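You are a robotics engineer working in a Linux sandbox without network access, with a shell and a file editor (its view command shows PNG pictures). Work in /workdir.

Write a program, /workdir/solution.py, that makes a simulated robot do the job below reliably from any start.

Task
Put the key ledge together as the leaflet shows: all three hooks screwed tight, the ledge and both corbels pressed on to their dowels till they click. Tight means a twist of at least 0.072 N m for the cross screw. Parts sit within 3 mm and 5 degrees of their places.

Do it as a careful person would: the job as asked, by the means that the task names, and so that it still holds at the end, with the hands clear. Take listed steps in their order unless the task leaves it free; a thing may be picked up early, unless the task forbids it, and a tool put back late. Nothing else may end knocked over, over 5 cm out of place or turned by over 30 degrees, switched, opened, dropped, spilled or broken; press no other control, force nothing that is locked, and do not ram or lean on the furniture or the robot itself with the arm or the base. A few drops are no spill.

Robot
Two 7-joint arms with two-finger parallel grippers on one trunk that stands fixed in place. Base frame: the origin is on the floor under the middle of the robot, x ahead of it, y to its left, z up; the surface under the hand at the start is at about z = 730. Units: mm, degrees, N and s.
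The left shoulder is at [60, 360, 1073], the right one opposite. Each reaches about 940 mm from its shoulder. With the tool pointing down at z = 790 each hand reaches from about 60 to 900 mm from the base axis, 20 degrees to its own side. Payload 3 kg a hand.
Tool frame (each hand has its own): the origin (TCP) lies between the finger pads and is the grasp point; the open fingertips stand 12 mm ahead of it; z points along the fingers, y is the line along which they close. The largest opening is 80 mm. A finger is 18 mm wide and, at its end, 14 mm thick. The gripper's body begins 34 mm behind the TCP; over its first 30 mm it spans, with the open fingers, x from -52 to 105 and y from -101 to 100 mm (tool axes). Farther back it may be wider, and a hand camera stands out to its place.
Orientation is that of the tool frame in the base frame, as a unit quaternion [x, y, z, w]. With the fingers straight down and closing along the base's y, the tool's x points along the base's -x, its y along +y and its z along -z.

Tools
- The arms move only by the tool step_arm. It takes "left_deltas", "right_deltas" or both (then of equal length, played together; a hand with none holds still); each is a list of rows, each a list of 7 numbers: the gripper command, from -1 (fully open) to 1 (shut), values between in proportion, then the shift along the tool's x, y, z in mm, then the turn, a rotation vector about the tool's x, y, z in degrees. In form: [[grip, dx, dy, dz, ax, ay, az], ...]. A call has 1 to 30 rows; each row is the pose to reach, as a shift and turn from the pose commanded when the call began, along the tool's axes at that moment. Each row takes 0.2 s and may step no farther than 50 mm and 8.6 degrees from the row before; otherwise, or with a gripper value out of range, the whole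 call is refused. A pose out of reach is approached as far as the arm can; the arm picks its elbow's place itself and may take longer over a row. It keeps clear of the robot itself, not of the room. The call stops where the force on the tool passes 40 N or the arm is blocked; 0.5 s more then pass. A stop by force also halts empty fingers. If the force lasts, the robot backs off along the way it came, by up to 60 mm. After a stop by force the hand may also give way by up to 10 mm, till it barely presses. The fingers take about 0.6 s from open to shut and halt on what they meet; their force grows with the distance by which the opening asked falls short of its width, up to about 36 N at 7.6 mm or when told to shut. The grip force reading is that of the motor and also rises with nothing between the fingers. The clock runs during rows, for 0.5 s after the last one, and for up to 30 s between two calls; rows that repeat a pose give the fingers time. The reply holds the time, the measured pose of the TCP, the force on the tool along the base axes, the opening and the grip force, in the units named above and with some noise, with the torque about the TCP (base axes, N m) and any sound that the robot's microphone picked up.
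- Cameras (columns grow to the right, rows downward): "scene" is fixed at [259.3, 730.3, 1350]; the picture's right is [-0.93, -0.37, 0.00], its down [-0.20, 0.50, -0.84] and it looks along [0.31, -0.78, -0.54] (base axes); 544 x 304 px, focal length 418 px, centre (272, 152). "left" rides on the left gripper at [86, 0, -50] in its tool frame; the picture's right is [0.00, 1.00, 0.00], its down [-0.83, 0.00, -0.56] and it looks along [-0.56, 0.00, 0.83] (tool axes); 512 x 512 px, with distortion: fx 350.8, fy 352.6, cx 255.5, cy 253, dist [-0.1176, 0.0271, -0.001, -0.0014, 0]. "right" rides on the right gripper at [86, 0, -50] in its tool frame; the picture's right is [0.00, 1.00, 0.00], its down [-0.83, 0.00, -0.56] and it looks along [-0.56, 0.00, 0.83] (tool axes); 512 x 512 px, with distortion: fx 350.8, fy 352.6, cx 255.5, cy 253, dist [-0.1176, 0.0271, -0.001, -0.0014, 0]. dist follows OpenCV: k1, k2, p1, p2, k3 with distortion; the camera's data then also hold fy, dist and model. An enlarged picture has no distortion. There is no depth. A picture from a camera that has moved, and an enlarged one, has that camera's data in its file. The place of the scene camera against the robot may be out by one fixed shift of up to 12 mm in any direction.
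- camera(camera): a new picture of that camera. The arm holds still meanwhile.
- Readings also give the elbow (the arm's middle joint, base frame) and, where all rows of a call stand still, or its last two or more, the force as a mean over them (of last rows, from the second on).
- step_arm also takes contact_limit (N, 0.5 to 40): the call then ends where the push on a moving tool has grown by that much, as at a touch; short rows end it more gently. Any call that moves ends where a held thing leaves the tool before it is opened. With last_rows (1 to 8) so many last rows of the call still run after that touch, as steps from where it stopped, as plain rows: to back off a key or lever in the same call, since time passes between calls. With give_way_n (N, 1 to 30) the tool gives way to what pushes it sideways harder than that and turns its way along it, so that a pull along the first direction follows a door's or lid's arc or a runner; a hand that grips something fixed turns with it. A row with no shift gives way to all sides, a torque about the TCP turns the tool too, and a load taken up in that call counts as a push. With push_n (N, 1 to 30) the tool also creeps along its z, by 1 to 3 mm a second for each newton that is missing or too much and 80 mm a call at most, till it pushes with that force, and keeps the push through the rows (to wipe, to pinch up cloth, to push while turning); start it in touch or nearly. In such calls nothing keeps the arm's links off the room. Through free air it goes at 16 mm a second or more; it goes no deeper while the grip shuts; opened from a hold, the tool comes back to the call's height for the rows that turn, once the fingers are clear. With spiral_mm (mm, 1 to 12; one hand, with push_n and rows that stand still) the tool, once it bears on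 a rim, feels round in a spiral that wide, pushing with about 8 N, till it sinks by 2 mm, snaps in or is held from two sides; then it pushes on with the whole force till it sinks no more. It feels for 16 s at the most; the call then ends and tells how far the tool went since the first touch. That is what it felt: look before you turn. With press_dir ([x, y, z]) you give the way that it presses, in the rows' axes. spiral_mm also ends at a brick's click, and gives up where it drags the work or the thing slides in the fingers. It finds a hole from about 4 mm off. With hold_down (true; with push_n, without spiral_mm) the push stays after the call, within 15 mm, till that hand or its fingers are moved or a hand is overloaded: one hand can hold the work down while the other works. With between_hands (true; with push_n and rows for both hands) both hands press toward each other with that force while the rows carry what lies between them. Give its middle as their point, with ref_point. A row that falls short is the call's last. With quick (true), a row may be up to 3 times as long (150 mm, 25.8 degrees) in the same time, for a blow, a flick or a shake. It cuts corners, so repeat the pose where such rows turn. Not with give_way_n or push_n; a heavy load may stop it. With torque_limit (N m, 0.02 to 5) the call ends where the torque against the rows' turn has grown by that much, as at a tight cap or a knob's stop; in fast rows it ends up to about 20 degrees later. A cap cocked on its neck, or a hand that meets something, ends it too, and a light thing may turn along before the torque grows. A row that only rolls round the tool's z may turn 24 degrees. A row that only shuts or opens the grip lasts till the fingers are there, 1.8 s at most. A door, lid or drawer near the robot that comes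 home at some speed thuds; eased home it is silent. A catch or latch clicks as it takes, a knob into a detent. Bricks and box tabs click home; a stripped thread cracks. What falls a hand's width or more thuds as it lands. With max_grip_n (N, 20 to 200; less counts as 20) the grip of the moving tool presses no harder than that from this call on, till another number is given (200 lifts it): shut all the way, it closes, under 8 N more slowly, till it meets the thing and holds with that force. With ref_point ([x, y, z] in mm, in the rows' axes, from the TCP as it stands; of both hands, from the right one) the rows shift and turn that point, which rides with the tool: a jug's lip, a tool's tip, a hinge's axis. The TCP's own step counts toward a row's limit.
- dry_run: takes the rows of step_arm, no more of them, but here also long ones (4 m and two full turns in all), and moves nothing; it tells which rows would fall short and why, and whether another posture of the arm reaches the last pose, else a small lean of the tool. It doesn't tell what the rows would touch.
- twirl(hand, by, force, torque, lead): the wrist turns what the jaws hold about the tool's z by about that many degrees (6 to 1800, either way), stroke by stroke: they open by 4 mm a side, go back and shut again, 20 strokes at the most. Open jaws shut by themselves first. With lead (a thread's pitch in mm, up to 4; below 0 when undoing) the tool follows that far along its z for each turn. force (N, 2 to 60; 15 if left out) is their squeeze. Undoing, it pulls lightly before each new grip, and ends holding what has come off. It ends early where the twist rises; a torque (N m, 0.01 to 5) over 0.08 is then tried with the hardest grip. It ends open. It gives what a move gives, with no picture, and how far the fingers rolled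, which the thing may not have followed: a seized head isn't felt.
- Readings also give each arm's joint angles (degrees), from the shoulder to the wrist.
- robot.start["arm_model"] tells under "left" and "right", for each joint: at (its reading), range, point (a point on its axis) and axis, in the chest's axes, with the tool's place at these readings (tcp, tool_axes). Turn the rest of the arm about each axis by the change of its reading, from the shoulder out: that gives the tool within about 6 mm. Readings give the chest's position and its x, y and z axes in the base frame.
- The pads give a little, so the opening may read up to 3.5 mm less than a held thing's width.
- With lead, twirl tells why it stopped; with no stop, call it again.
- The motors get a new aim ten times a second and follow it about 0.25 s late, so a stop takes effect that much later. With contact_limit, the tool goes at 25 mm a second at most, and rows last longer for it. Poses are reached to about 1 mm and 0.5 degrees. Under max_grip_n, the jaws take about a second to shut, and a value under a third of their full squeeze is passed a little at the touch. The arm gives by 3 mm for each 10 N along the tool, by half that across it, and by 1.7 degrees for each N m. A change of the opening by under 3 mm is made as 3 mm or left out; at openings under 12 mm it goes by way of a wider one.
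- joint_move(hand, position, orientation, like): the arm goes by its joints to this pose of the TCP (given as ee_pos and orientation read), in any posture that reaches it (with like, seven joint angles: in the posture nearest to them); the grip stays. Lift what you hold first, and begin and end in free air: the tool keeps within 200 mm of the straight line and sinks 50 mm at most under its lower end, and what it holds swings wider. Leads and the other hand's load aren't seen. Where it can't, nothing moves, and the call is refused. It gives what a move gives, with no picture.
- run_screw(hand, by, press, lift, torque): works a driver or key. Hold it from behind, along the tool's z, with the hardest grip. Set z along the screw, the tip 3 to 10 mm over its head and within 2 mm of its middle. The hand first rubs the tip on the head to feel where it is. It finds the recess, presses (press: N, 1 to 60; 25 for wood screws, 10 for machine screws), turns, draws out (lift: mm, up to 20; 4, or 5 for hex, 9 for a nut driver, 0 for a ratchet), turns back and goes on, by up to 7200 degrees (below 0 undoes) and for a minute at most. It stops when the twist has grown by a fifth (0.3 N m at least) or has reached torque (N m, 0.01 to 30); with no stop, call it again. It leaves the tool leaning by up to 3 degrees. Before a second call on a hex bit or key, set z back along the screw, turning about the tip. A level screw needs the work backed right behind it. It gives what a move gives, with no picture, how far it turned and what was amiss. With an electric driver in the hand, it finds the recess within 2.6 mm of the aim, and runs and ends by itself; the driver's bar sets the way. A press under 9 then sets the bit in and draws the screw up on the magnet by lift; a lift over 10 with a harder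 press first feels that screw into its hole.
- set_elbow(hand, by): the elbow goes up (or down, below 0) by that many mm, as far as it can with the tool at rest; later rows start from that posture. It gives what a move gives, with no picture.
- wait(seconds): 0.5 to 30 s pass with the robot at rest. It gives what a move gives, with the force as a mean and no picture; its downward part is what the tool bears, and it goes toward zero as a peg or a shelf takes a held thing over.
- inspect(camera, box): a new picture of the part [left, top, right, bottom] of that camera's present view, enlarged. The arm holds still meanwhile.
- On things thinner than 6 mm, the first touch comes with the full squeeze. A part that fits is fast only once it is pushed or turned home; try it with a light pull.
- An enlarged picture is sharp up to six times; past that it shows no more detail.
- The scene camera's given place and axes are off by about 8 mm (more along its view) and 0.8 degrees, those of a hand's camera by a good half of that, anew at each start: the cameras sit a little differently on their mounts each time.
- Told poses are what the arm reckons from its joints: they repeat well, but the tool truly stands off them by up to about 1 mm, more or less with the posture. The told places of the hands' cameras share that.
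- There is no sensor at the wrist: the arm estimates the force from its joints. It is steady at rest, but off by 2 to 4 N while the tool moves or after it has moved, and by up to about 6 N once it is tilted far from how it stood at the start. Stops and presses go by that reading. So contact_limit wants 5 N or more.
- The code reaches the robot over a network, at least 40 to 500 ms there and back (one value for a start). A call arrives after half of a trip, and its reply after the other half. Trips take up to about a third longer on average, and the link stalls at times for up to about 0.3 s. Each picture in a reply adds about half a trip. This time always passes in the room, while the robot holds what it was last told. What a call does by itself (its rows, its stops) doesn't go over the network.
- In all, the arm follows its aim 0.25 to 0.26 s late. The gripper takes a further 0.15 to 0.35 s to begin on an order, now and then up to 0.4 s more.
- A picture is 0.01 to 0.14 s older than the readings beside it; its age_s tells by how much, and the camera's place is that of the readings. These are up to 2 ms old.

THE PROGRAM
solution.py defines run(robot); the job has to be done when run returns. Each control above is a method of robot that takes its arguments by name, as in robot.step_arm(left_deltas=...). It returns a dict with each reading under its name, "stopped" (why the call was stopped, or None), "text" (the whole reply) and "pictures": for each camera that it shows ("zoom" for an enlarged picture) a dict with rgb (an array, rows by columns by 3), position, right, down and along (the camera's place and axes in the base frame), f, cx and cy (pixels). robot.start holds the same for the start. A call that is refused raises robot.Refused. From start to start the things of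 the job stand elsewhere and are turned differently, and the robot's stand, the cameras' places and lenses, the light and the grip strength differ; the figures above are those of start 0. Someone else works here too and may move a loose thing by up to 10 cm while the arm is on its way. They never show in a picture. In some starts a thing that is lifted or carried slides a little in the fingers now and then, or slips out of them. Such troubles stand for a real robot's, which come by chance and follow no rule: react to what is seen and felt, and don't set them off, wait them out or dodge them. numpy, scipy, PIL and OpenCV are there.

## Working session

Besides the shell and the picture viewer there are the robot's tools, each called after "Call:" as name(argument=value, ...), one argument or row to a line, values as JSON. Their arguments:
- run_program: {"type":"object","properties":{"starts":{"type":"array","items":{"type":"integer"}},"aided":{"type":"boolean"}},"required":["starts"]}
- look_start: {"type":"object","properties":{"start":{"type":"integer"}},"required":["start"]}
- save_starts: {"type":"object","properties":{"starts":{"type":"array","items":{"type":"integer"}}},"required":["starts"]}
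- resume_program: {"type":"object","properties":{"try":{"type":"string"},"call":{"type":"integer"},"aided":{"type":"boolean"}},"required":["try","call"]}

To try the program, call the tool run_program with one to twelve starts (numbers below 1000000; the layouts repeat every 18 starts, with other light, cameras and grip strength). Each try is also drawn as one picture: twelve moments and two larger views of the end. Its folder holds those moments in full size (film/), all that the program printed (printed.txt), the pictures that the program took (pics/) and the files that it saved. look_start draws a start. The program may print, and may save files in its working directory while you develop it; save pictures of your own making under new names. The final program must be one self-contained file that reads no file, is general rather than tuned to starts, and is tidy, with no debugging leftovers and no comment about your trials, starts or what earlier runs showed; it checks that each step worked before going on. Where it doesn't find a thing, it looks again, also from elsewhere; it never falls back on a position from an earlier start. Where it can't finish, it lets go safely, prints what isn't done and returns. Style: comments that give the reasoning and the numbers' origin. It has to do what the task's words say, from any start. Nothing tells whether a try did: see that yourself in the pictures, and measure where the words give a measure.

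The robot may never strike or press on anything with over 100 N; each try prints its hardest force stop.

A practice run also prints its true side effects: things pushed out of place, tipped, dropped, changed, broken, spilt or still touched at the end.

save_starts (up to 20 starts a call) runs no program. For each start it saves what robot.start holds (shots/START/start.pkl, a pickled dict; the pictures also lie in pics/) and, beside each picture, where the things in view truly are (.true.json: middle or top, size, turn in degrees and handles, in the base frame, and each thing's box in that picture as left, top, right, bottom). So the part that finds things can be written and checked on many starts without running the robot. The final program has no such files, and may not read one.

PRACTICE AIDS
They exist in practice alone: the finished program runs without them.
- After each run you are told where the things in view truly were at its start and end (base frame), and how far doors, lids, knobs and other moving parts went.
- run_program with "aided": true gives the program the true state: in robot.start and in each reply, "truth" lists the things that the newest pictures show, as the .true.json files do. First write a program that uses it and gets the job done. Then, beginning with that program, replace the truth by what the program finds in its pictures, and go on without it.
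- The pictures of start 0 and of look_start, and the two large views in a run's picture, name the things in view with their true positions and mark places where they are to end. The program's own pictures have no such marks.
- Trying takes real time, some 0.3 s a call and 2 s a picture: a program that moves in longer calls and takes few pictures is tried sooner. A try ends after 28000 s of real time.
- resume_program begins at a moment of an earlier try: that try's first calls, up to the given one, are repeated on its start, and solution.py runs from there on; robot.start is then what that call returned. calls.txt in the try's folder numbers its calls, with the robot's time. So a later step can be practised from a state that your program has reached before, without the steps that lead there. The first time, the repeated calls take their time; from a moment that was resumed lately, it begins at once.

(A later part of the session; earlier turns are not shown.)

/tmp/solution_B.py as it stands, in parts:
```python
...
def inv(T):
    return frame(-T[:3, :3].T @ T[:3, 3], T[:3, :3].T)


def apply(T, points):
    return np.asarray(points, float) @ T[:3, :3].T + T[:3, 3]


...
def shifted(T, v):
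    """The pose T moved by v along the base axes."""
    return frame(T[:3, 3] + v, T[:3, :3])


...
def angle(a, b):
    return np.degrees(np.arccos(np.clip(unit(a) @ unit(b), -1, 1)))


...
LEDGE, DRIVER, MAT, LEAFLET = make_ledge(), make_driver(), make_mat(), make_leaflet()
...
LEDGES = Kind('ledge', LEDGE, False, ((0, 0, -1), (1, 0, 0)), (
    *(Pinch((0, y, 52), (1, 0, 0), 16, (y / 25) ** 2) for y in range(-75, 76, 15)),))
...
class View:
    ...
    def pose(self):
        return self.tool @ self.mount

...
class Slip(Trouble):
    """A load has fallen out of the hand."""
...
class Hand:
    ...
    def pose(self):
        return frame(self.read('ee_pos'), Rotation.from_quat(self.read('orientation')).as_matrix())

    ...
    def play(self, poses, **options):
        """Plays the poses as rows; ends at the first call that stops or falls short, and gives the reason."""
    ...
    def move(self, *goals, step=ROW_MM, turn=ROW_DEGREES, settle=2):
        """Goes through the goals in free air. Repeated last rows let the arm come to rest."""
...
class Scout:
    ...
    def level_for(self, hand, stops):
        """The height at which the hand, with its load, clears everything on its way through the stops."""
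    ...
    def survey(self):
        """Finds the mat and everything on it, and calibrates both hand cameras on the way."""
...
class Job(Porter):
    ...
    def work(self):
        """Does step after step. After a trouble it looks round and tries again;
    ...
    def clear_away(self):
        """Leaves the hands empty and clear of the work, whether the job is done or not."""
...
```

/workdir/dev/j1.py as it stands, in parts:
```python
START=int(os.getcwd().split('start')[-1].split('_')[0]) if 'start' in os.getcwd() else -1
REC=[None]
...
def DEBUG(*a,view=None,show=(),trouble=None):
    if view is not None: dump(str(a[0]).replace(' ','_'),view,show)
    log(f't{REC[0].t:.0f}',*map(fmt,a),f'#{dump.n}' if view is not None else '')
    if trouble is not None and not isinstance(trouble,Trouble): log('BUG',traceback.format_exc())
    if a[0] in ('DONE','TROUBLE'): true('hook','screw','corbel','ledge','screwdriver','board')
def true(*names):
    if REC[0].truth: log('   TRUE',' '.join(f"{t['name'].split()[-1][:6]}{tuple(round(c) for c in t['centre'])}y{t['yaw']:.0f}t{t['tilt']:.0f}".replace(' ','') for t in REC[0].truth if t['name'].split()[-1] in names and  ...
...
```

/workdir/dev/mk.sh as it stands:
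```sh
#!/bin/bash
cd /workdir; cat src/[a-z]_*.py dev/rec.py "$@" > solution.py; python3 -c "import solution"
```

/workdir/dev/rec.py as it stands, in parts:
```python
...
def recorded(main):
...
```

```bash
cd /workdir; cat dev/rec.py; cat dev/lg.sh; sed -n 420,440p solution.py; sed -n 716,922p solution.py
```

```text
# ---- dev only
import pickle, time, traceback, os
np.set_printoptions(suppress=True, precision=2, linewidth=170)
LOG = []
REPLAY = None  # (tape file, calls)
LIMIT, CPU_LIMIT = 600, 400  # seconds of real and of processor time for a test
T0 = time.time()
def log(*a):
    with open('log.txt', 'a') as f: f.write(f'{time.time()-T0:5.0f} ' + ' '.join(str(x) for x in a) + '\n')
class TimeUp(BaseException): pass
def time_up(*a): raise TimeUp()
def pack(r):
    return {**r, 'pictures': {k: {**p, 'rgb': cv2.imencode('.png', p['rgb'])[1]} for k, p in (r.get('pictures') or {}).items()}}
def unpack(r):
    return {**r, 'pictures': {k: {**p, 'rgb': p['rgb'] if p['rgb'].ndim == 3 else cv2.imdecode(p['rgb'], 1)} for k, p in (r.get('pictures') or {}).items()}}
def vpack(v):
    d = dict(v.__dict__); d.pop('tones'); d['rgb'] = cv2.imencode('.png', v.rgb)[1]; return d
class Recorder:
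    def __init__(s, robot):
        s.robot, s.start, s.Refused, s.tape, s.old = robot, robot.start, robot.Refused, [], []
        if REPLAY:
            s.start, old = pickle.load(open(REPLAY[0], 'rb')); s.old = old[:REPLAY[1]]
        s.truth = s.start.get('truth'); s.t = 0
    def __getattr__(s, name):
        def f(**kw):
            n = len(s.tape)
            if n < len(s.old) and s.old[n][0] != name:
                if name in ('step_arm', 'dry_run'):
                    log('replay: extra', name, n); return dict([r for m, k, r in s.tape if m == name and not isinstance(r, str)][-1])
                while n < len(s.old) and s.old[n][0] in ('step_arm', 'dry_run'): log('replay: skipped', n + 1); s.tape.append(s.old[n]); n += 1
            if n < len(s.old):
                if s.old[n][0] != name: raise RuntimeError(f'replay differs at {n+1}: {s.old[n][0]} vs {name}')
                r = s.old[n][2]
                if isinstance(r, str): s.tape.append(s.old[n]); raise s.Refused(r)
                if n + 1 == len(s.old): log('---- live from here')
            else:
                try: r = getattr(s.robot, name)(**kw)
                except s.robot.Refused as e:
                    s.tape.append((name, kw, str(e))); log('REFUSED', name, e); raise
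            s.tape.append((name, kw, r if n < len(s.old) else pack(r)))
            if r.get('truth'): s.truth = r['truth']
            s.t = r.get('time') or s.t
            extra = [l for l in r['text'].split('\n') if not l.startswith(('time:', 'left_', 'right_', 'chest ', 'truth', 'taken')) and 'joints allow' not in l and 'every row is in reach' not in l and 'cy of its own' not in l]
            extra = [l for l in extra if l]
            if extra and name not in ('camera', 'inspect'): log(f'  [{len(s.tape)} {name} t={r.get("time")}]', ' | '.join(extra)[:500].replace("; the commanded pose now lies on the row's line, as far along as the tool got", ''))
            return unpack(r)
        return f
def dump(name, view, items, others=()):
    im = np.ascontiguousarray(view.rgb[:, :, ::-1]).copy()
    for shape, pose in items:
        p, t = view.visible(shape, pose, view.fingers + list(others))
        if len(p):
            for u in view.project(apply(pose, p)):
                cv2.circle(im, (int(round(u[0] * 16)), int(round(u[1] * 16))), 12, (0, 255, 0), -1, cv2.LINE_AA, 4)
    dump.n = getattr(dump, 'n', 0) + 1
    cv2.imwrite(f'd{dump.n:03d}_{name}.jpg', im)
def recorded(main):
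    def run(robot):
        import signal, threading
        guard = threading.Timer(LIMIT + 200, os._exit, [3]); guard.daemon = True; guard.start()
        try:
            signal.signal(signal.SIGALRM, time_up); signal.signal(signal.SIGPROF, time_up)
            signal.setitimer(signal.ITIMER_REAL, LIMIT); signal.setitimer(signal.ITIMER_PROF, CPU_LIMIT)
        except ValueError: log('no signals')
        rec = Recorder(robot)
        try: main(rec)
        except (Exception, TimeUp): log(traceback.format_exc()); print(traceback.format_exc()[-200:])
        signal.setitimer(signal.ITIMER_REAL, 0); signal.setitimer(signal.ITIMER_PROF, 0); guard.cancel()
        log('end; robot time', rec.t, 'cpu', round(time.process_time()))
        pickle.dump((rec.start, rec.tape), open('tape.pkl', 'wb'))
    return run
#!/bin/bash
# lg.sh run start [from_t to_t]
sed -e "s,stops so far: [0-9]*\, the hardest at [0-9]* N,," -e 's/^ *[0-9]* //' -e 's/ contact: the push on the tool grew by/ contact/' -e 's/(the readings are from after the stop)//' -e 's/; the commanded pose is now the measured one//' -e 's/  */ /g' -e 's/\[ /[/g' -e 's/ \]/]/g' /workdir/runs/$1_start$2/log.txt | sed -e "s,hardest press of base\, trunk or arm so far: [0-9]* N |,," -e "s,stops so far: [0-9]*,," -e "s,\] *|* *$,]," | grep -v "\] *$ " | grep -v -E "^ \[[0-9]+ [a-z_]+ t=[0-9.None]*\] *$" | awk -v a=${3:-0} -v b=${4:-99999} '/^t[0-9]+ /{t=substr($1,2)+0} t>=a&&t<=b' | cut -c1-${W:-230}
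HOOKS = Kind('hook', HOOK, False, ((0, 0, -1), (0, 1, 0.06), (0, -1, 0.06), (-1, 0, 0.02), (0.8, 0, 0.6)), (
    Pinch((-16, 0, 15.5), (0, 1, 0), 14, 0), Pinch((-19, 0, 24), (0, 1, 0), 14, 0.5),
    Pinch((-13, 0, 34), (0, 1, 0), 14, 1.5), *(Pinch((-9, y, 20.3), (0, 0, 1), 41, 1) for y in (-3, 3)),
    *(Pinch((0, y, 2), (1, 0, 0), 48, 1) for y in (-2, 2))))
CORBELS = Kind('corbel', CORBEL, False,
               ((0, 0, -1), (0, 1, 0), (0, -1, 0), (1, 0, 0), (-0.546, 0, 0.838), (-1, 0, 0)), (
    Pinch((2, 0, 23), (0, 1, 0), 20, 0), Pinch((-14, 0, 18), (0, 1, 0), 20, 2), Pinch((18, 0, 30), (0, 1, 0), 20, 2),
    *(Pinch((0, y, 12), (1, 0, 0), 60, 1) for y in (-5, 5)),
    *(Pinch((x, y, top / 2), (0, 0, 1), top, 2) for x, top in ((-7, 32.5), (25, 54)) for y in (-5, 5))))
SCREWS = Kind('screw', SCREW, True, ((0, 0, -1), (1, 0, -0.116), (0, 0, 1)), (Pinch((0, 0, 19.4), (0, 1, 0), 9, 0),))
LEDGES = Kind('ledge', LEDGE, False, ((0, 0, -1), (1, 0, 0)), (
    *(Pinch((0, y, 52), (1, 0, 0), 16, (y / 25) ** 2) for y in range(-75, 76, 15)),))
DRIVERS = Kind('screwdriver', DRIVER, True, ((1, 0, 0.06),), (Pinch((0, 0, DRIVER_BALANCE), (0, 1, 0), 31, 0),))


def resting(rest, yaw):
    return rot(Z, yaw) @ swing(np.array(rest, float), -Z)


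def spun(pose, y):
    """The pose turned about its own z till its y is as near to that direction as can be."""
class Hand:
    """One arm with its gripper and camera."""

    def __init__(self, robot, name, readings):
        self.robot, self.name, self.readings = robot, name, readings
        self.side = 1 if name == 'left' else -1
        self.arm = Arm(robot.start['arm_model'][name], robot.start['chest position'])
        self.shoulder = self.arm.points[0]
        self.ease = frame((540, 250 * self.side, 950), DOWN)  # where the arm is at ease
        self.aim = self.pose  # the pose last commanded
        self.grip = -1.0
        self.load, self.hold, self.leg = None, None, None  # the part held, its pose in the tool frame, its plan
        self.clicks = 0       # heard during this hand's calls
        self.told_mount = inv(self.pose) @ told_camera(robot.start['pictures'][name])
        self.mount = self.told_mount.copy()
        self.lens = self.view_of(robot.start['pictures'][name])

    def read(self, what):
        return np.array(self.readings[f'{self.name}_{what}'], float)

    @property
    def pose(self):
        return frame(self.read('ee_pos'), Rotation.from_quat(self.read('orientation')).as_matrix())

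    @property
    def gap(self):
        return float(self.read('finger_gap'))

    @property
    def holding(self):
        """The pads give, so the opening may read up to 3.5 mm less than the pinch's width."""
        return self.load is not None and self.grip > 0 and -4.5 < self.gap - self.leg.width < 3.5

    @property
    def body(self):
        return fingers_at(self.pose, self.gap) + [(PALM, self.pose)]

    def call(self, control, **arguments):
        try:
            reply = getattr(self.robot, control)(**arguments)
        except self.robot.Refused as refusal:
            raise Trouble(f'{control} was refused ({refusal})') from refusal
        self.readings.update(reply)
        self.clicks += any(sound in (reply.get('heard') or '') for sound in ('snap', 'click'))
        return reply

    # ---- planning

    def wrist(self, tools):
        """For tool poses: the wrist's middle, its distance from the shoulder, and about what the last
        three joints read. The wrist is 207 mm behind the TCP and 88 mm beside the tool's axis, on
        the side of the elbow, which the arm keeps some 290 mm above the line to the shoulder."""
        axes = tools[..., :3, :3]
        back = tools[..., :3, 3] - 207 * axes[..., 2]
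        direct = np.einsum('...ij,...i->...j', axes, self.shoulder - back)
        elbow = unit(0.65 * direct + 290 * axes[..., 2, :])
        middle = back + 88 * np.einsum('...ij,...j->...i', axes, unit(elbow * (1, 1, 0)))
        stretch = np.hypot(np.hypot(direct[..., 0], direct[..., 1]) - 88, direct[..., 2])
        sideways = np.cross(elbow, direct)
        twist = np.degrees(np.arctan2(sideways[..., 2], np.cross(sideways, elbow)[..., 2]))
        bend = np.degrees(np.arccos(-elbow[..., 2]))
        return middle, stretch, twist, bend, wrap(self.side * heading(elbow) - ROLL_MIDDLE)

    def strain(self, tools):
        """How awkward tool poses are for the arm; infinite where it can't take them."""
        _, stretch, twist, bend, roll = self.wrist(tools)
        lean = lean_of(tools)

        def over(value, easy, most):
            """From 0 to 1 between two limits; the second keeps a margin from the joint's range."""
            return np.where(value > most, np.inf, np.maximum(value - easy, 0) / (most - easy))

        return ((lean / 30) ** 2 + over(lean, 60, 75) + over(stretch, 685, ARM_LENGTH - 6) + over(-stretch, -260, -215)
                + 2 * over(np.abs(twist), 50, 82) + 2 * over(bend, 85, 110) + over(-bend, -25, -10)
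                + 2 * over(np.abs(roll), 115, ROLL_RANGE - 14))

    def path(self, goals, step_mm=ROW_MM, step_degrees=ROW_DEGREES):
        """Poses on straight lines through the goals; the yaw goes the way round that the last joint can."""
        poses, joints = [self.aim], self.read('joint angles')
        for goal in goals:
            for long_way in (False, True):
                after = self.arm.raised(reduce(self.arm.follow, line(poses[-1], goal, 60, 15, long_way), joints))
                if abs(after[6] - ROLL_MIDDLE) < 180 or turn_between(poses[-1], goal) < 15:
                    break
            poses, joints = poses + line(poses[-1], goal, step_mm, step_degrees, long_way) + [goal], after
        return poses[1:]

    def can_reach(self, *goals, leeway=0):
        """Whether the arm can go from where it is through these poses."""
        return self.arm.elbow_stops(self.read('joint angles'), self.path(goals, 60, 15), leeway=leeway) is not None

    # ---- moving

    def row(self, step):
        return [self.grip] + step[:3, 3].tolist() + turn_vector(step).tolist()

    def play(self, poses, **options):
        """Plays the poses as rows; ends at the first call that stops or falls short, and gives the reason."""
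        for i in range(0, len(poses), CALL_ROWS):
            batch = poses[i:i + CALL_ROWS]
            rows = [self.row(inv(self.aim) @ pose) for pose in batch]
            reply = self.call('step_arm', **{self.name + '_deltas': rows}, **options)
            stop = reply['stopped'] or ('out of reach' if 'out of reach' in reply['text'] else '')
            self.aim = self.pose if stop or 'push_n' in options else batch[-1]
            if 'left the tool' in stop:
                raise Slip(f'the {self.name} hand has lost its load')
            if stop:
                return stop
        return ''

    def rebase(self):
        """In free air the arm stands within 1 mm and 0.5 degrees of its aim; if it
        doesn't, the aim was changed by a stop or a push and is taken from the readings."""
        if (np.linalg.norm(self.aim[:3, 3] - self.pose[:3, 3]) > 1.0
                or turn_between(self.aim, self.pose) > 0.5):
            self.aim = self.pose

    def move(self, *goals, step=ROW_MM, turn=ROW_DEGREES, settle=2):
        """Goes through the goals in free air. Repeated last rows let the arm come to rest."""
        poses = self.path(goals, step, turn)
        for raised in range(10):
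            stops = self.arm.elbow_stops(self.read('joint angles'), poses, raised > 0, LEEWAY)
            if stops is None:
                break
            piece, poses = (poses[:stops[0]], poses[stops[0]:]) if stops else (poses, [])
            stop = self.play(piece + piece[-1:] * (settle - 1))
            if stop:
                raise Trouble(f"the {self.name} arm didn't get there ({stop})")
            if not poses:
                return self.rebase()
            self.raise_elbow()
        raise Trouble(f"the {self.name} arm can't go that way")

    def raise_elbow(self):
        self.call('set_elbow', hand=self.name, by=400)
        self.rebase()

    def go_by_joints(self, goal):
        """Goes by the joints to an upright pose, in the posture that has the elbow on top."""
        turn = -self.side * heading(goal[:3, 3] - self.shoulder)  # the left arm's readings are mirrored
        like = self.arm.follow(np.array([turn, 0, 0, 135, 0, 45, turn]), goal)
        self.call('joint_move', hand=self.name, position=goal[:3, 3].tolist(),
                  orientation=Rotation.from_matrix(goal[:3, :3]).as_quat().tolist(), like=like.tolist())
        self.aim = self.pose

    def trim(self, goal, within=0.35, tries=6):
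        """The joints stick and then jump by up to a millimetre; small corrections
        are repeated till the hand happens to stand over its goal."""
        for _ in range(tries):
            miss = (goal[:3, 3] - self.pose[:3, 3]) * (1, 1, 0)
            if np.linalg.norm(miss) < within:
                break
            self.play([shifted(self.aim, 0.7 * miss)] * 3)

    def touch(self, way, limit, step=2):
        """Goes along a vector (base frame) till it meets something; tells whether it did."""
        n = int(np.ceil(np.linalg.norm(way) / step))
        poses = [shifted(self.aim, way * k / n) for k in range(1, n + 1)]
        return bool(self.play(poses, contact_limit=limit))

    def open(self, gap=80):
        grip = float(np.clip(1 - gap / 40, -1, 1))
        if grip != self.grip:
            self.grip = grip
            self.play([self.aim] * 2)

    def shut(self):
        self.grip = 1.0
        self.play([self.aim] * 5)
        return self.gap

    # ---- looking

    def view_of(self, picture):
        # The camera's axes are told to four places and the tool's to three.
        R = told_camera(picture)[:3, :3] @ self.told_mount[:3, :3].T
        return View(picture, frame(self.read('ee_pos'), R), self.mount, self.gap)

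    def picture(self):
        return self.view_of(self.call('camera', camera=self.name)['pictures'][self.name])

    def zoom(self, points, margin=8):
        """An enlarged picture of the points (base frame), with a margin in mm."""
        local = apply(inv(self.pose @ self.mount), points)
        pixels = self.lens.pixels(local)
        low, high = pixels.min(axis=0), pixels.max(axis=0)
        half = (high - low).max() / 2 + margin * self.lens.focal[0] / max(local[:, 2].mean(), 20)
        half = np.clip(half, self.lens.size.min() / 12, self.lens.size.min() / 2)  # sharp up to six times
        middle = np.clip((low + high) / 2, half, self.lens.size - half)
        box = [int(round(v)) for v in np.r_[middle - half, middle + half]]
        return self.view_of(self.call('inspect', camera=self.name, box=box)['pictures']['zoom'])

    def viewpoints(self, target, distance, yaw, lean):
        """Tool poses that have the camera look at target from that distance, the best first.
        The yaw wished for counts from the way that the arm points, positive to its inner side."""
        ahead = heading(target - self.shoulder)
        offers = []
        for turn, tip in product(range(-90, 91, 15), (-15, 0, 15, 30)):
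            R = upright(ahead + self.side * (turn - yaw), lean + tip)
            camera = frame(R=R) @ self.mount
            tool = frame(target - distance * camera[:3, 2] - camera[:3, 3], R)
            offers.append((self.strain(tool) + (turn / 25) ** 2 + (tip / 15) ** 2, tool))
        return [tool for cost, tool in sorted(offers, key=lambda offer: offer[0]) if cost < np.inf]


# ---------------------------------------------------------------------- bench
```

```bash
cd /workdir; cat > dev/x7.py <<'EOF'
LIMIT,CPU_LIMIT=1000,600
PLAN={0:[112,66],1:[100,75],2:[85,52],3:[60,105],5:[72,90],9:[90,57],12:[95,120],13:[66,80]}
def main(robot):
    REC[0]=robot; job=Job(robot); drops=list(PLAN[START]); fell=[False]
    job.survey()
    plain_travel=job.travel
    def travel(hand,goal):
        part=hand.load
        if not(drops and not fell[0] and part and part.kind is LEDGES and hand.leg.last and job.leg is not None): return plain_travel(hand,goal)
        d=drops.pop(0); b=job.bench; now=apply(hand.aim@hand.hold,part.shape.middle); want=apply(b.mat,(d,0,0))
        at=shifted(hand.aim,(want-now)*(1,1,0))
        hgt=job.level_for(hand,[goal]); at[2,3]=hgt; hand.move(shifted(hand.aim,Z*(hgt-hand.aim[2,3])),step=30)
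        hand.move(shifted(at,4*X)); hand.grip=0.2
        try: hand.play([shifted(at,-k*X) for k in (0,0,6,12)])
        except Slip: pass
        hand.grip=1.0; hand.move(shifted(hand.aim,40*Z)); hand.readings[hand.name+'_finger_gap']=0; DEBUG('LAB dropped at',d)
        raise Slip('lab')
    job.travel=travel
    plain_turn=job.turn_ledge
    def turn_ledge(ledge,wishes):
        fell[0]=True; DEBUG('LAB turn_ledge',wishes,apply(inv(job.bench.mat)@ledge.pose,LEDGE.middle),angle(ledge.pose[:3,2],Z)); true('ledge')
        try: return plain_turn(ledge,wishes)
        finally: DEBUG('LAB turned',ledge.lost,apply(inv(job.bench.mat)@ledge.pose,LEDGE.middle),angle(ledge.pose[:3,2],Z)); true('ledge')
    job.turn_ledge=turn_ledge
    plain_todo=job.to_do
    def to_do(): return [s for s in plain_todo() if any(w in s[0] for w in ('corbel','ledge'))]
    job.to_do=to_do; job.work(); job.clear_away(); print([w for w,_ in to_do()])
run=recorded(main)
EOF
diff -r src /tmp/src_B && echo srcsame; dev/mk.sh dev/j1.py dev/x7.py; cat dev/fk.sh
```

```text
srcsame
#!/bin/bash
# fk.sh "0" "6 3" ... : two at a time
export OMP_NUM_THREADS=1 OPENBLAS_NUM_THREADS=1
printf '%s\n' "$@" | xargs -P2 -I{} sh -c 'timeout 540 python3 /workdir/dev/fake.py {} 2>&1 | grep -v "^Trouble" | tail -14 | cut -c1-330'
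```

Call:
run_program(
  starts=[0,1,2,3,5,9,12,13],
  aided=true,
)

```text
start 0: the program ran to its end; ended at 813 s after 353 calls; force stops 0; side effects: none; picture: runs/032_start0/film.png
truly, at the start (base frame, mm): key hook middle [478.0, 96.0, 757.0], turned -98.0 degrees; key hook middle [504.0, 221.0, 758.0], turned 64.0 degrees; key hook middle [499.0, 48.0, 758.0], turned 105.0 degrees; cross screw middle [594.0, 254.0, 749.0], turned -179.0 degrees; ledge middle [765.0, -33.0, 772.0], turned -90.0 degrees; cross screw middle [554.0, -62.0, 749.0], turned 174.0 degrees; corbel middle [701.0, 232.0, 765.0], turned -90.0 degrees; corbel middle [743.0, 293.0, 765.0], turned -65.0 degrees; cross screw middle [494.0, -161.0, 749.0], turned -174.0 degrees; cross screwdriver middle [640.0, -323.0, 753.0], turned 0.0 degrees; back board middle [645.0, -33.0, 753.0], turned -90.0 degrees; blue work board middle [640.0, -33.0, 741.0], turned -90.0 degrees; leaflet middle [927.0, -114.0, 863.0], turned -92.0 degrees
truly, at the end (base frame, mm): key hook middle [478.0, 96.0, 757.0], turned -98.0 degrees; key hook middle [504.0, 221.0, 758.0], turned 64.0 degrees; key hook middle [499.0, 48.0, 758.0], turned 105.0 degrees; cross screw middle [594.0, 254.0, 749.0], turned -179.0 degrees; ledge middle [798.0, -33.0, 752.0], turned -90.0 degrees; cross screw middle [554.0, -62.0, 749.0], turned 174.0 degrees; corbel middle [658.0, -205.0, 784.0], turned -90.0 degrees; corbel middle [658.0, 139.0, 784.0], turned -90.0 degrees; cross screwdriver middle [640.0, -323.0, 753.0], turned 0.0 degrees
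126 s: press 2 corbel(s) on
180 s: press 1 corbel(s) on
273 s: press the ledge on
Trouble: lab.
409 s: press the ledge on
Trouble: the hands can't get at the ledge's ends.
448 s: press the ledge on
Trouble: the hands can't get at the ledge's ends.
492 s: press the ledge on
Trouble: the hands can't get at the ledge's ends.
538 s: press the ledge on
Trouble: the hands can't get at the ledge's ends.
652 s: press the ledge on
Trouble: the hands can't get at the ledge's ends.
690 s: press the ledge on
Trouble: the hands can't get at the ledge's ends.
802 s: press the ledge on
Trouble: the hands can't get at the ledge's ends.
['press the ledge on']

start 1: the program ran to its end; ended at 449 s after 210 calls; force stops 0; side effects: none; picture: runs/032_start1/film.png
truly, at the start (base frame, mm): key hook middle [610.0, 380.0, 758.0], turned -38.0 degrees; key hook middle [549.0, 229.0, 758.0], turned -75.0 degrees; key hook middle [533.0, 9.0, 758.0], turned 111.0 degrees; cross screw middle [598.0, 85.0, 749.0], turned -13.0 degrees; ledge middle [815.0, 67.0, 772.0], turned -90.0 degrees; cross screw middle [527.0, 298.0, 741.0], turned -136.0 degrees; corbel middle [780.0, 390.0, 765.0], turned -23.0 degrees; corbel middle [681.0, 393.0, 765.0], turned 36.0 degrees; cross screw middle [549.0, -101.0, 749.0], turned -8.0 degrees; cross screwdriver middle [690.0, -223.0, 753.0], turned 0.0 degrees; back board middle [695.0, 67.0, 753.0], turned -90.0 degrees; blue work board middle [690.0, 67.0, 741.0], turned -90.0 degrees; leaflet middle [965.0, 47.0, 863.0], turned -89.0 degrees
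truly, at the end (base frame, mm): key hook middle [610.0, 380.0, 758.0], turned -38.0 degrees; ledge middle [744.0, 67.0, 791.0], turned -90.0 degrees; corbel middle [705.0, -105.0, 784.0], turned -90.0 degrees; corbel middle [705.0, 239.0, 784.0], turned -90.0 degrees; cross screw middle [549.0, -101.0, 749.0], turned -8.0 degrees; cross screwdriver middle [690.0, -223.0, 753.0], turned 0.0 degrees
126 s: press 2 corbel(s) on
171 s: press 1 corbel(s) on
211 s: press the ledge on
Trouble: lab.
277 s: press the ledge on
Trouble: the ledge doesn't stand up.
392 s: press the ledge on
[]

start 2: the program ran to its end; ended at 461 s after 231 calls; force stops 0; side effects: none; picture: runs/032_start2/film.png
truly, at the start (base frame, mm): key hook middle [549.0, 317.0, 758.0], turned 172.0 degrees; key hook middle [692.0, 362.0, 758.0], turned -158.0 degrees; key hook middle [475.0, 63.0, 756.0], turned -41.0 degrees; cross screw middle [495.0, 207.0, 749.0], turned 96.0 degrees; ledge middle [765.0, 17.0, 772.0], turned -90.0 degrees; cross screw middle [528.0, 75.0, 749.0], turned -141.0 degrees; corbel middle [701.0, 282.0, 765.0], turned -90.0 degrees; corbel middle [617.0, 368.0, 763.0], turned -139.0 degrees; cross screw middle [494.0, -176.0, 749.0], turned 9.0 degrees; cross screwdriver middle [640.0, -273.0, 753.0], turned 0.0 degrees; back board middle [645.0, 17.0, 753.0], turned -90.0 degrees; blue work board middle [640.0, 17.0, 741.0], turned -90.0 degrees
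truly, at the end (base frame, mm): key hook middle [549.0, 317.0, 758.0], turned 172.0 degrees; key hook middle [692.0, 362.0, 758.0], turned -158.0 degrees; key hook middle [475.0, 63.0, 756.0], turned -41.0 degrees; cross screw middle [495.0, 207.0, 749.0], turned 96.0 degrees; ledge middle [697.0, 18.0, 791.0], turned -90.0 degrees; cross screw middle [528.0, 75.0, 749.0], turned -141.0 degrees; corbel middle [658.0, -154.0, 784.0], turned -90.0 degrees; corbel middle [658.0, 190.0, 784.0], turned -90.0 degrees; cross screw middle [494.0, -176.0, 749.0], turned 9.0 degrees; cross screwdriver middle [640.0, -273.0, 753.0], turned 0.0 degrees
129 s: press 2 corbel(s) on
176 s: press 1 corbel(s) on
272 s: press the ledge on
Trouble: lab.
340 s: press the ledge on
Trouble: lab.
402 s: press the ledge on
[]

start 3: the program ran to its end; ended at 533 s after 255 calls; force stops 0; side effects: none; picture: runs/032_start3/film.png
truly, at the start (base frame, mm): key hook middle [575.0, 252.0, 758.0], turned -86.0 degrees; key hook middle [518.0, 55.0, 755.0], turned 80.0 degrees; key hook middle [529.0, 196.0, 758.0], turned -82.0 degrees; cross screw middle [555.0, 121.0, 749.0], turned -105.0 degrees; ledge middle [815.0, 67.0, 772.0], turned -90.0 degrees; cross screw middle [601.0, 91.0, 749.0], turned 81.0 degrees; corbel middle [651.0, 394.0, 765.0], turned -76.0 degrees; corbel middle [570.0, 372.0, 765.0], turned 18.0 degrees; cross screw middle [526.0, 109.0, 741.0], turned 18.0 degrees; back board middle [695.0, 67.0, 753.0], turned -90.0 degrees; blue work board middle [690.0, 67.0, 741.0], turned -90.0 degrees; cross screwdriver middle [690.0, -223.0, 753.0], turned 0.0 degrees
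truly, at the end (base frame, mm): key hook middle [575.0, 252.0, 758.0], turned -86.0 degrees; key hook middle [518.0, 55.0, 755.0], turned 80.0 degrees; key hook middle [529.0, 196.0, 758.0], turned -82.0 degrees; ledge middle [747.0, 67.0, 791.0], turned -90.0 degrees; corbel middle [707.0, 239.0, 784.0], turned -90.0 degrees; corbel middle [708.0, -105.0, 784.0], turned -90.0 degrees; cross screwdriver middle [690.0, -223.0, 753.0], turned 0.0 degrees
132 s: press 2 corbel(s) on
183 s: press 1 corbel(s) on
232 s: press the ledge on
Trouble: lab.
294 s: press the ledge on
Trouble: the ledge doesn't stand up.
474 s: press the ledge on
[]

start 5: the program ran to its end; ended at 483 s after 234 calls; force stops 0; side effects: none; picture: runs/032_start5/film.png
truly, at the start (base frame, mm): key hook middle [657.0, 282.0, 750.0], turned -53.0 degrees; key hook middle [525.0, 42.0, 758.0], turned -93.0 degrees; key hook middle [478.0, -54.0, 758.0], turned 60.0 degrees; cross screw middle [551.0, 227.0, 749.0], turned 128.0 degrees; ledge middle [765.0, -83.0, 772.0], turned -90.0 degrees; cross screw middle [532.0, -52.0, 749.0], turned 36.0 degrees; corbel middle [750.0, 262.0, 765.0], turned -8.0 degrees; corbel middle [665.0, 233.0, 765.0], turned 86.0 degrees; cross screw middle [490.0, -175.0, 749.0], turned -53.0 degrees; back board middle [645.0, -83.0, 753.0], turned -90.0 degrees; blue work board middle [640.0, -83.0, 741.0], turned -90.0 degrees; cross screwdriver middle [640.0, -373.0, 753.0], turned 0.0 degrees; leaflet middle [924.0, -68.0, 863.0], turned -91.0 degrees
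truly, at the end (base frame, mm): key hook middle [657.0, 282.0, 750.0], turned -53.0 degrees; key hook middle [525.0, 42.0, 758.0], turned -93.0 degrees; key hook middle [478.0, -54.0, 758.0], turned 60.0 degrees; ledge middle [697.0, -83.0, 791.0], turned -90.0 degrees; cross screw middle [532.0, -52.0, 749.0], turned 36.0 degrees; corbel middle [658.0, 89.0, 784.0], turned -90.0 degrees; corbel middle [659.0, -255.0, 784.0], turned -90.0 degrees; cross screw middle [490.0, -175.0, 749.0], turned -53.0 degrees; cross screwdriver middle [640.0, -373.0, 753.0], turned 0.0 degrees
157 s: press 2 corbel(s) on
194 s: press 1 corbel(s) on
297 s: press the ledge on
Trouble: lab.
358 s: press the ledge on
Trouble: lab.
423 s: press the ledge on
[]

start 9: the program ran to its end; ended at 586 s after 281 calls; force stops 0; side effects: none; picture: runs/032_start9/film.png
truly, at the start (base frame, mm): key hook middle [704.0, 228.0, 758.0], turned -70.0 degrees; key hook middle [603.0, -33.0, 758.0], turned -88.0 degrees; key hook middle [606.0, 216.0, 758.0], turned 131.0 degrees; cross screw middle [618.0, 9.0, 749.0], turned -37.0 degrees; ledge middle [865.0, -83.0, 772.0], turned -90.0 degrees; cross screw middle [614.0, -270.0, 749.0], turned 113.0 degrees; corbel middle [850.0, 218.0, 765.0], turned 177.0 degrees; corbel middle [730.0, 285.0, 757.0], turned 128.0 degrees; cross screw middle [643.0, -71.0, 749.0], turned -40.0 degrees; back board middle [745.0, -83.0, 753.0], turned -90.0 degrees; blue work board middle [740.0, -83.0, 741.0], turned -90.0 degrees; cross screwdriver middle [740.0, -373.0, 753.0], turned 0.0 degrees
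truly, at the end (base frame, mm): key hook middle [704.0, 228.0, 758.0], turned -71.0 degrees; key hook middle [603.0, -33.0, 758.0], turned -88.0 degrees; key hook middle [606.0, 216.0, 758.0], turned 131.0 degrees; cross screw middle [618.0, 9.0, 749.0], turned -38.0 degrees; ledge middle [795.0, -83.0, 791.0], turned -90.0 degrees; cross screw middle [614.0, -270.0, 749.0], turned 113.0 degrees; corbel middle [756.0, -255.0, 784.0], turned -90.0 degrees; corbel middle [756.0, 89.0, 784.0], turned -90.0 degrees; cross screw middle [643.0, -71.0, 749.0], turned -40.0 degrees; cross screwdriver middle [740.0, -373.0, 753.0], turned 0.0 degrees
117 s: press 2 corbel(s) on
172 s: press 1 corbel(s) on
264 s: press the ledge on
Trouble: lab.
320 s: press the ledge on
Trouble: the ledge doesn't stand up.
502 s: press the ledge on
556 s: press a ledge home
[]

start 12: the program ran to its end; ended at 596 s after 258 calls; force stops 0; side effects: none; picture: runs/032_start12/film.png
truly, at the start (base frame, mm): key hook middle [497.0, 18.0, 758.0], turned 86.0 degrees; key hook middle [513.0, 106.0, 758.0], turned -165.0 degrees; key hook middle [770.0, 162.0, 758.0], turned 5.0 degrees; cross screw middle [481.0, -22.0, 741.0], turned 128.0 degrees; ledge middle [765.0, -133.0, 772.0], turned -90.0 degrees; cross screw middle [525.0, -73.0, 749.0], turned -73.0 degrees; corbel middle [671.0, 191.0, 765.0], turned -62.0 degrees; corbel middle [582.0, 174.0, 765.0], turned -32.0 degrees; cross screw middle [524.0, -104.0, 749.0], turned 137.0 degrees; back board middle [645.0, -133.0, 753.0], turned -90.0 degrees; blue work board middle [640.0, -133.0, 741.0], turned -90.0 degrees; cross screwdriver middle [640.0, -423.0, 753.0], turned 0.0 degrees; leaflet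 middle [919.0, -113.0, 863.0], turned -87.0 degrees
truly, at the end (base frame, mm): key hook middle [497.0, 18.0, 758.0], turned 86.0 degrees; key hook middle [513.0, 106.0, 758.0], turned -165.0 degrees; key hook middle [770.0, 162.0, 758.0], turned 5.0 degrees; cross screw middle [481.0, -22.0, 741.0], turned 128.0 degrees; ledge middle [696.0, -133.0, 791.0], turned -90.0 degrees; cross screw middle [525.0, -73.0, 749.0], turned -73.0 degrees; corbel middle [657.0, 39.0, 784.0], turned -90.0 degrees; corbel middle [657.0, -305.0, 784.0], turned -90.0 degrees; cross screw middle [524.0, -104.0, 749.0], turned 137.0 degrees; cross screwdriver middle [640.0, -423.0, 753.0], turned 0.0 degrees; back board middle [644.0, -133.0, 753.0], turned -90.0 degrees; blue work board middle [640.0, -133.0, 741.0], turned -90.0 degrees
129 s: press 2 corbel(s) on
178 s: press 1 corbel(s) on
238 s: press the ledge on
Trouble: lab.
297 s: press the ledge on
Trouble: the ledge doesn't stand up.
539 s: press the ledge on
[]

start 13: the program ran to its end; ended at 605 s after 256 calls; force stops 0; side effects: none; picture: runs/032_start13/film.png
truly, at the start (base frame, mm): key hook middle [516.0, 216.0, 758.0], turned -99.0 degrees; key hook middle [525.0, 92.0, 758.0], turned -93.0 degrees; key hook middle [525.0, 32.0, 758.0], turned -88.0 degrees; ledge middle [765.0, -33.0, 772.0], turned -90.0 degrees; corbel middle [707.0, 343.0, 740.0], turned -15.0 degrees; corbel middle [606.0, 306.0, 765.0], turned 169.0 degrees; cross screwdriver middle [640.0, -323.0, 753.0], turned 0.0 degrees; back board middle [645.0, -33.0, 753.0], turned -90.0 degrees; blue work board middle [640.0, -33.0, 741.0], turned -90.0 degrees; leaflet middle [923.0, -51.0, 863.0],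 turned -93.0 degrees
truly, at the end (base frame, mm): key hook middle [516.0, 216.0, 758.0], turned -99.0 degrees; key hook middle [525.0, 92.0, 758.0], turned -93.0 degrees; key hook middle [525.0, 32.0, 758.0], turned -88.0 degrees; cross screw middle [473.0, -44.0, 733.0], turned 96.0 degrees; ledge middle [697.0, -33.0, 791.0], turned -90.0 degrees; cross screw middle [503.0, -197.0, 749.0], turned 25.0 degrees; corbel middle [658.0, 139.0, 784.0], turned -90.0 degrees; corbel middle [659.0, -205.0, 784.0], turned -90.0 degrees; cross screwdriver middle [640.0, -323.0, 753.0], turned 0.0 degrees
134 s: press 2 corbel(s) on
196 s: press 1 corbel(s) on
249 s: press the ledge on
Trouble: lab.
320 s: press the ledge on
[]
```

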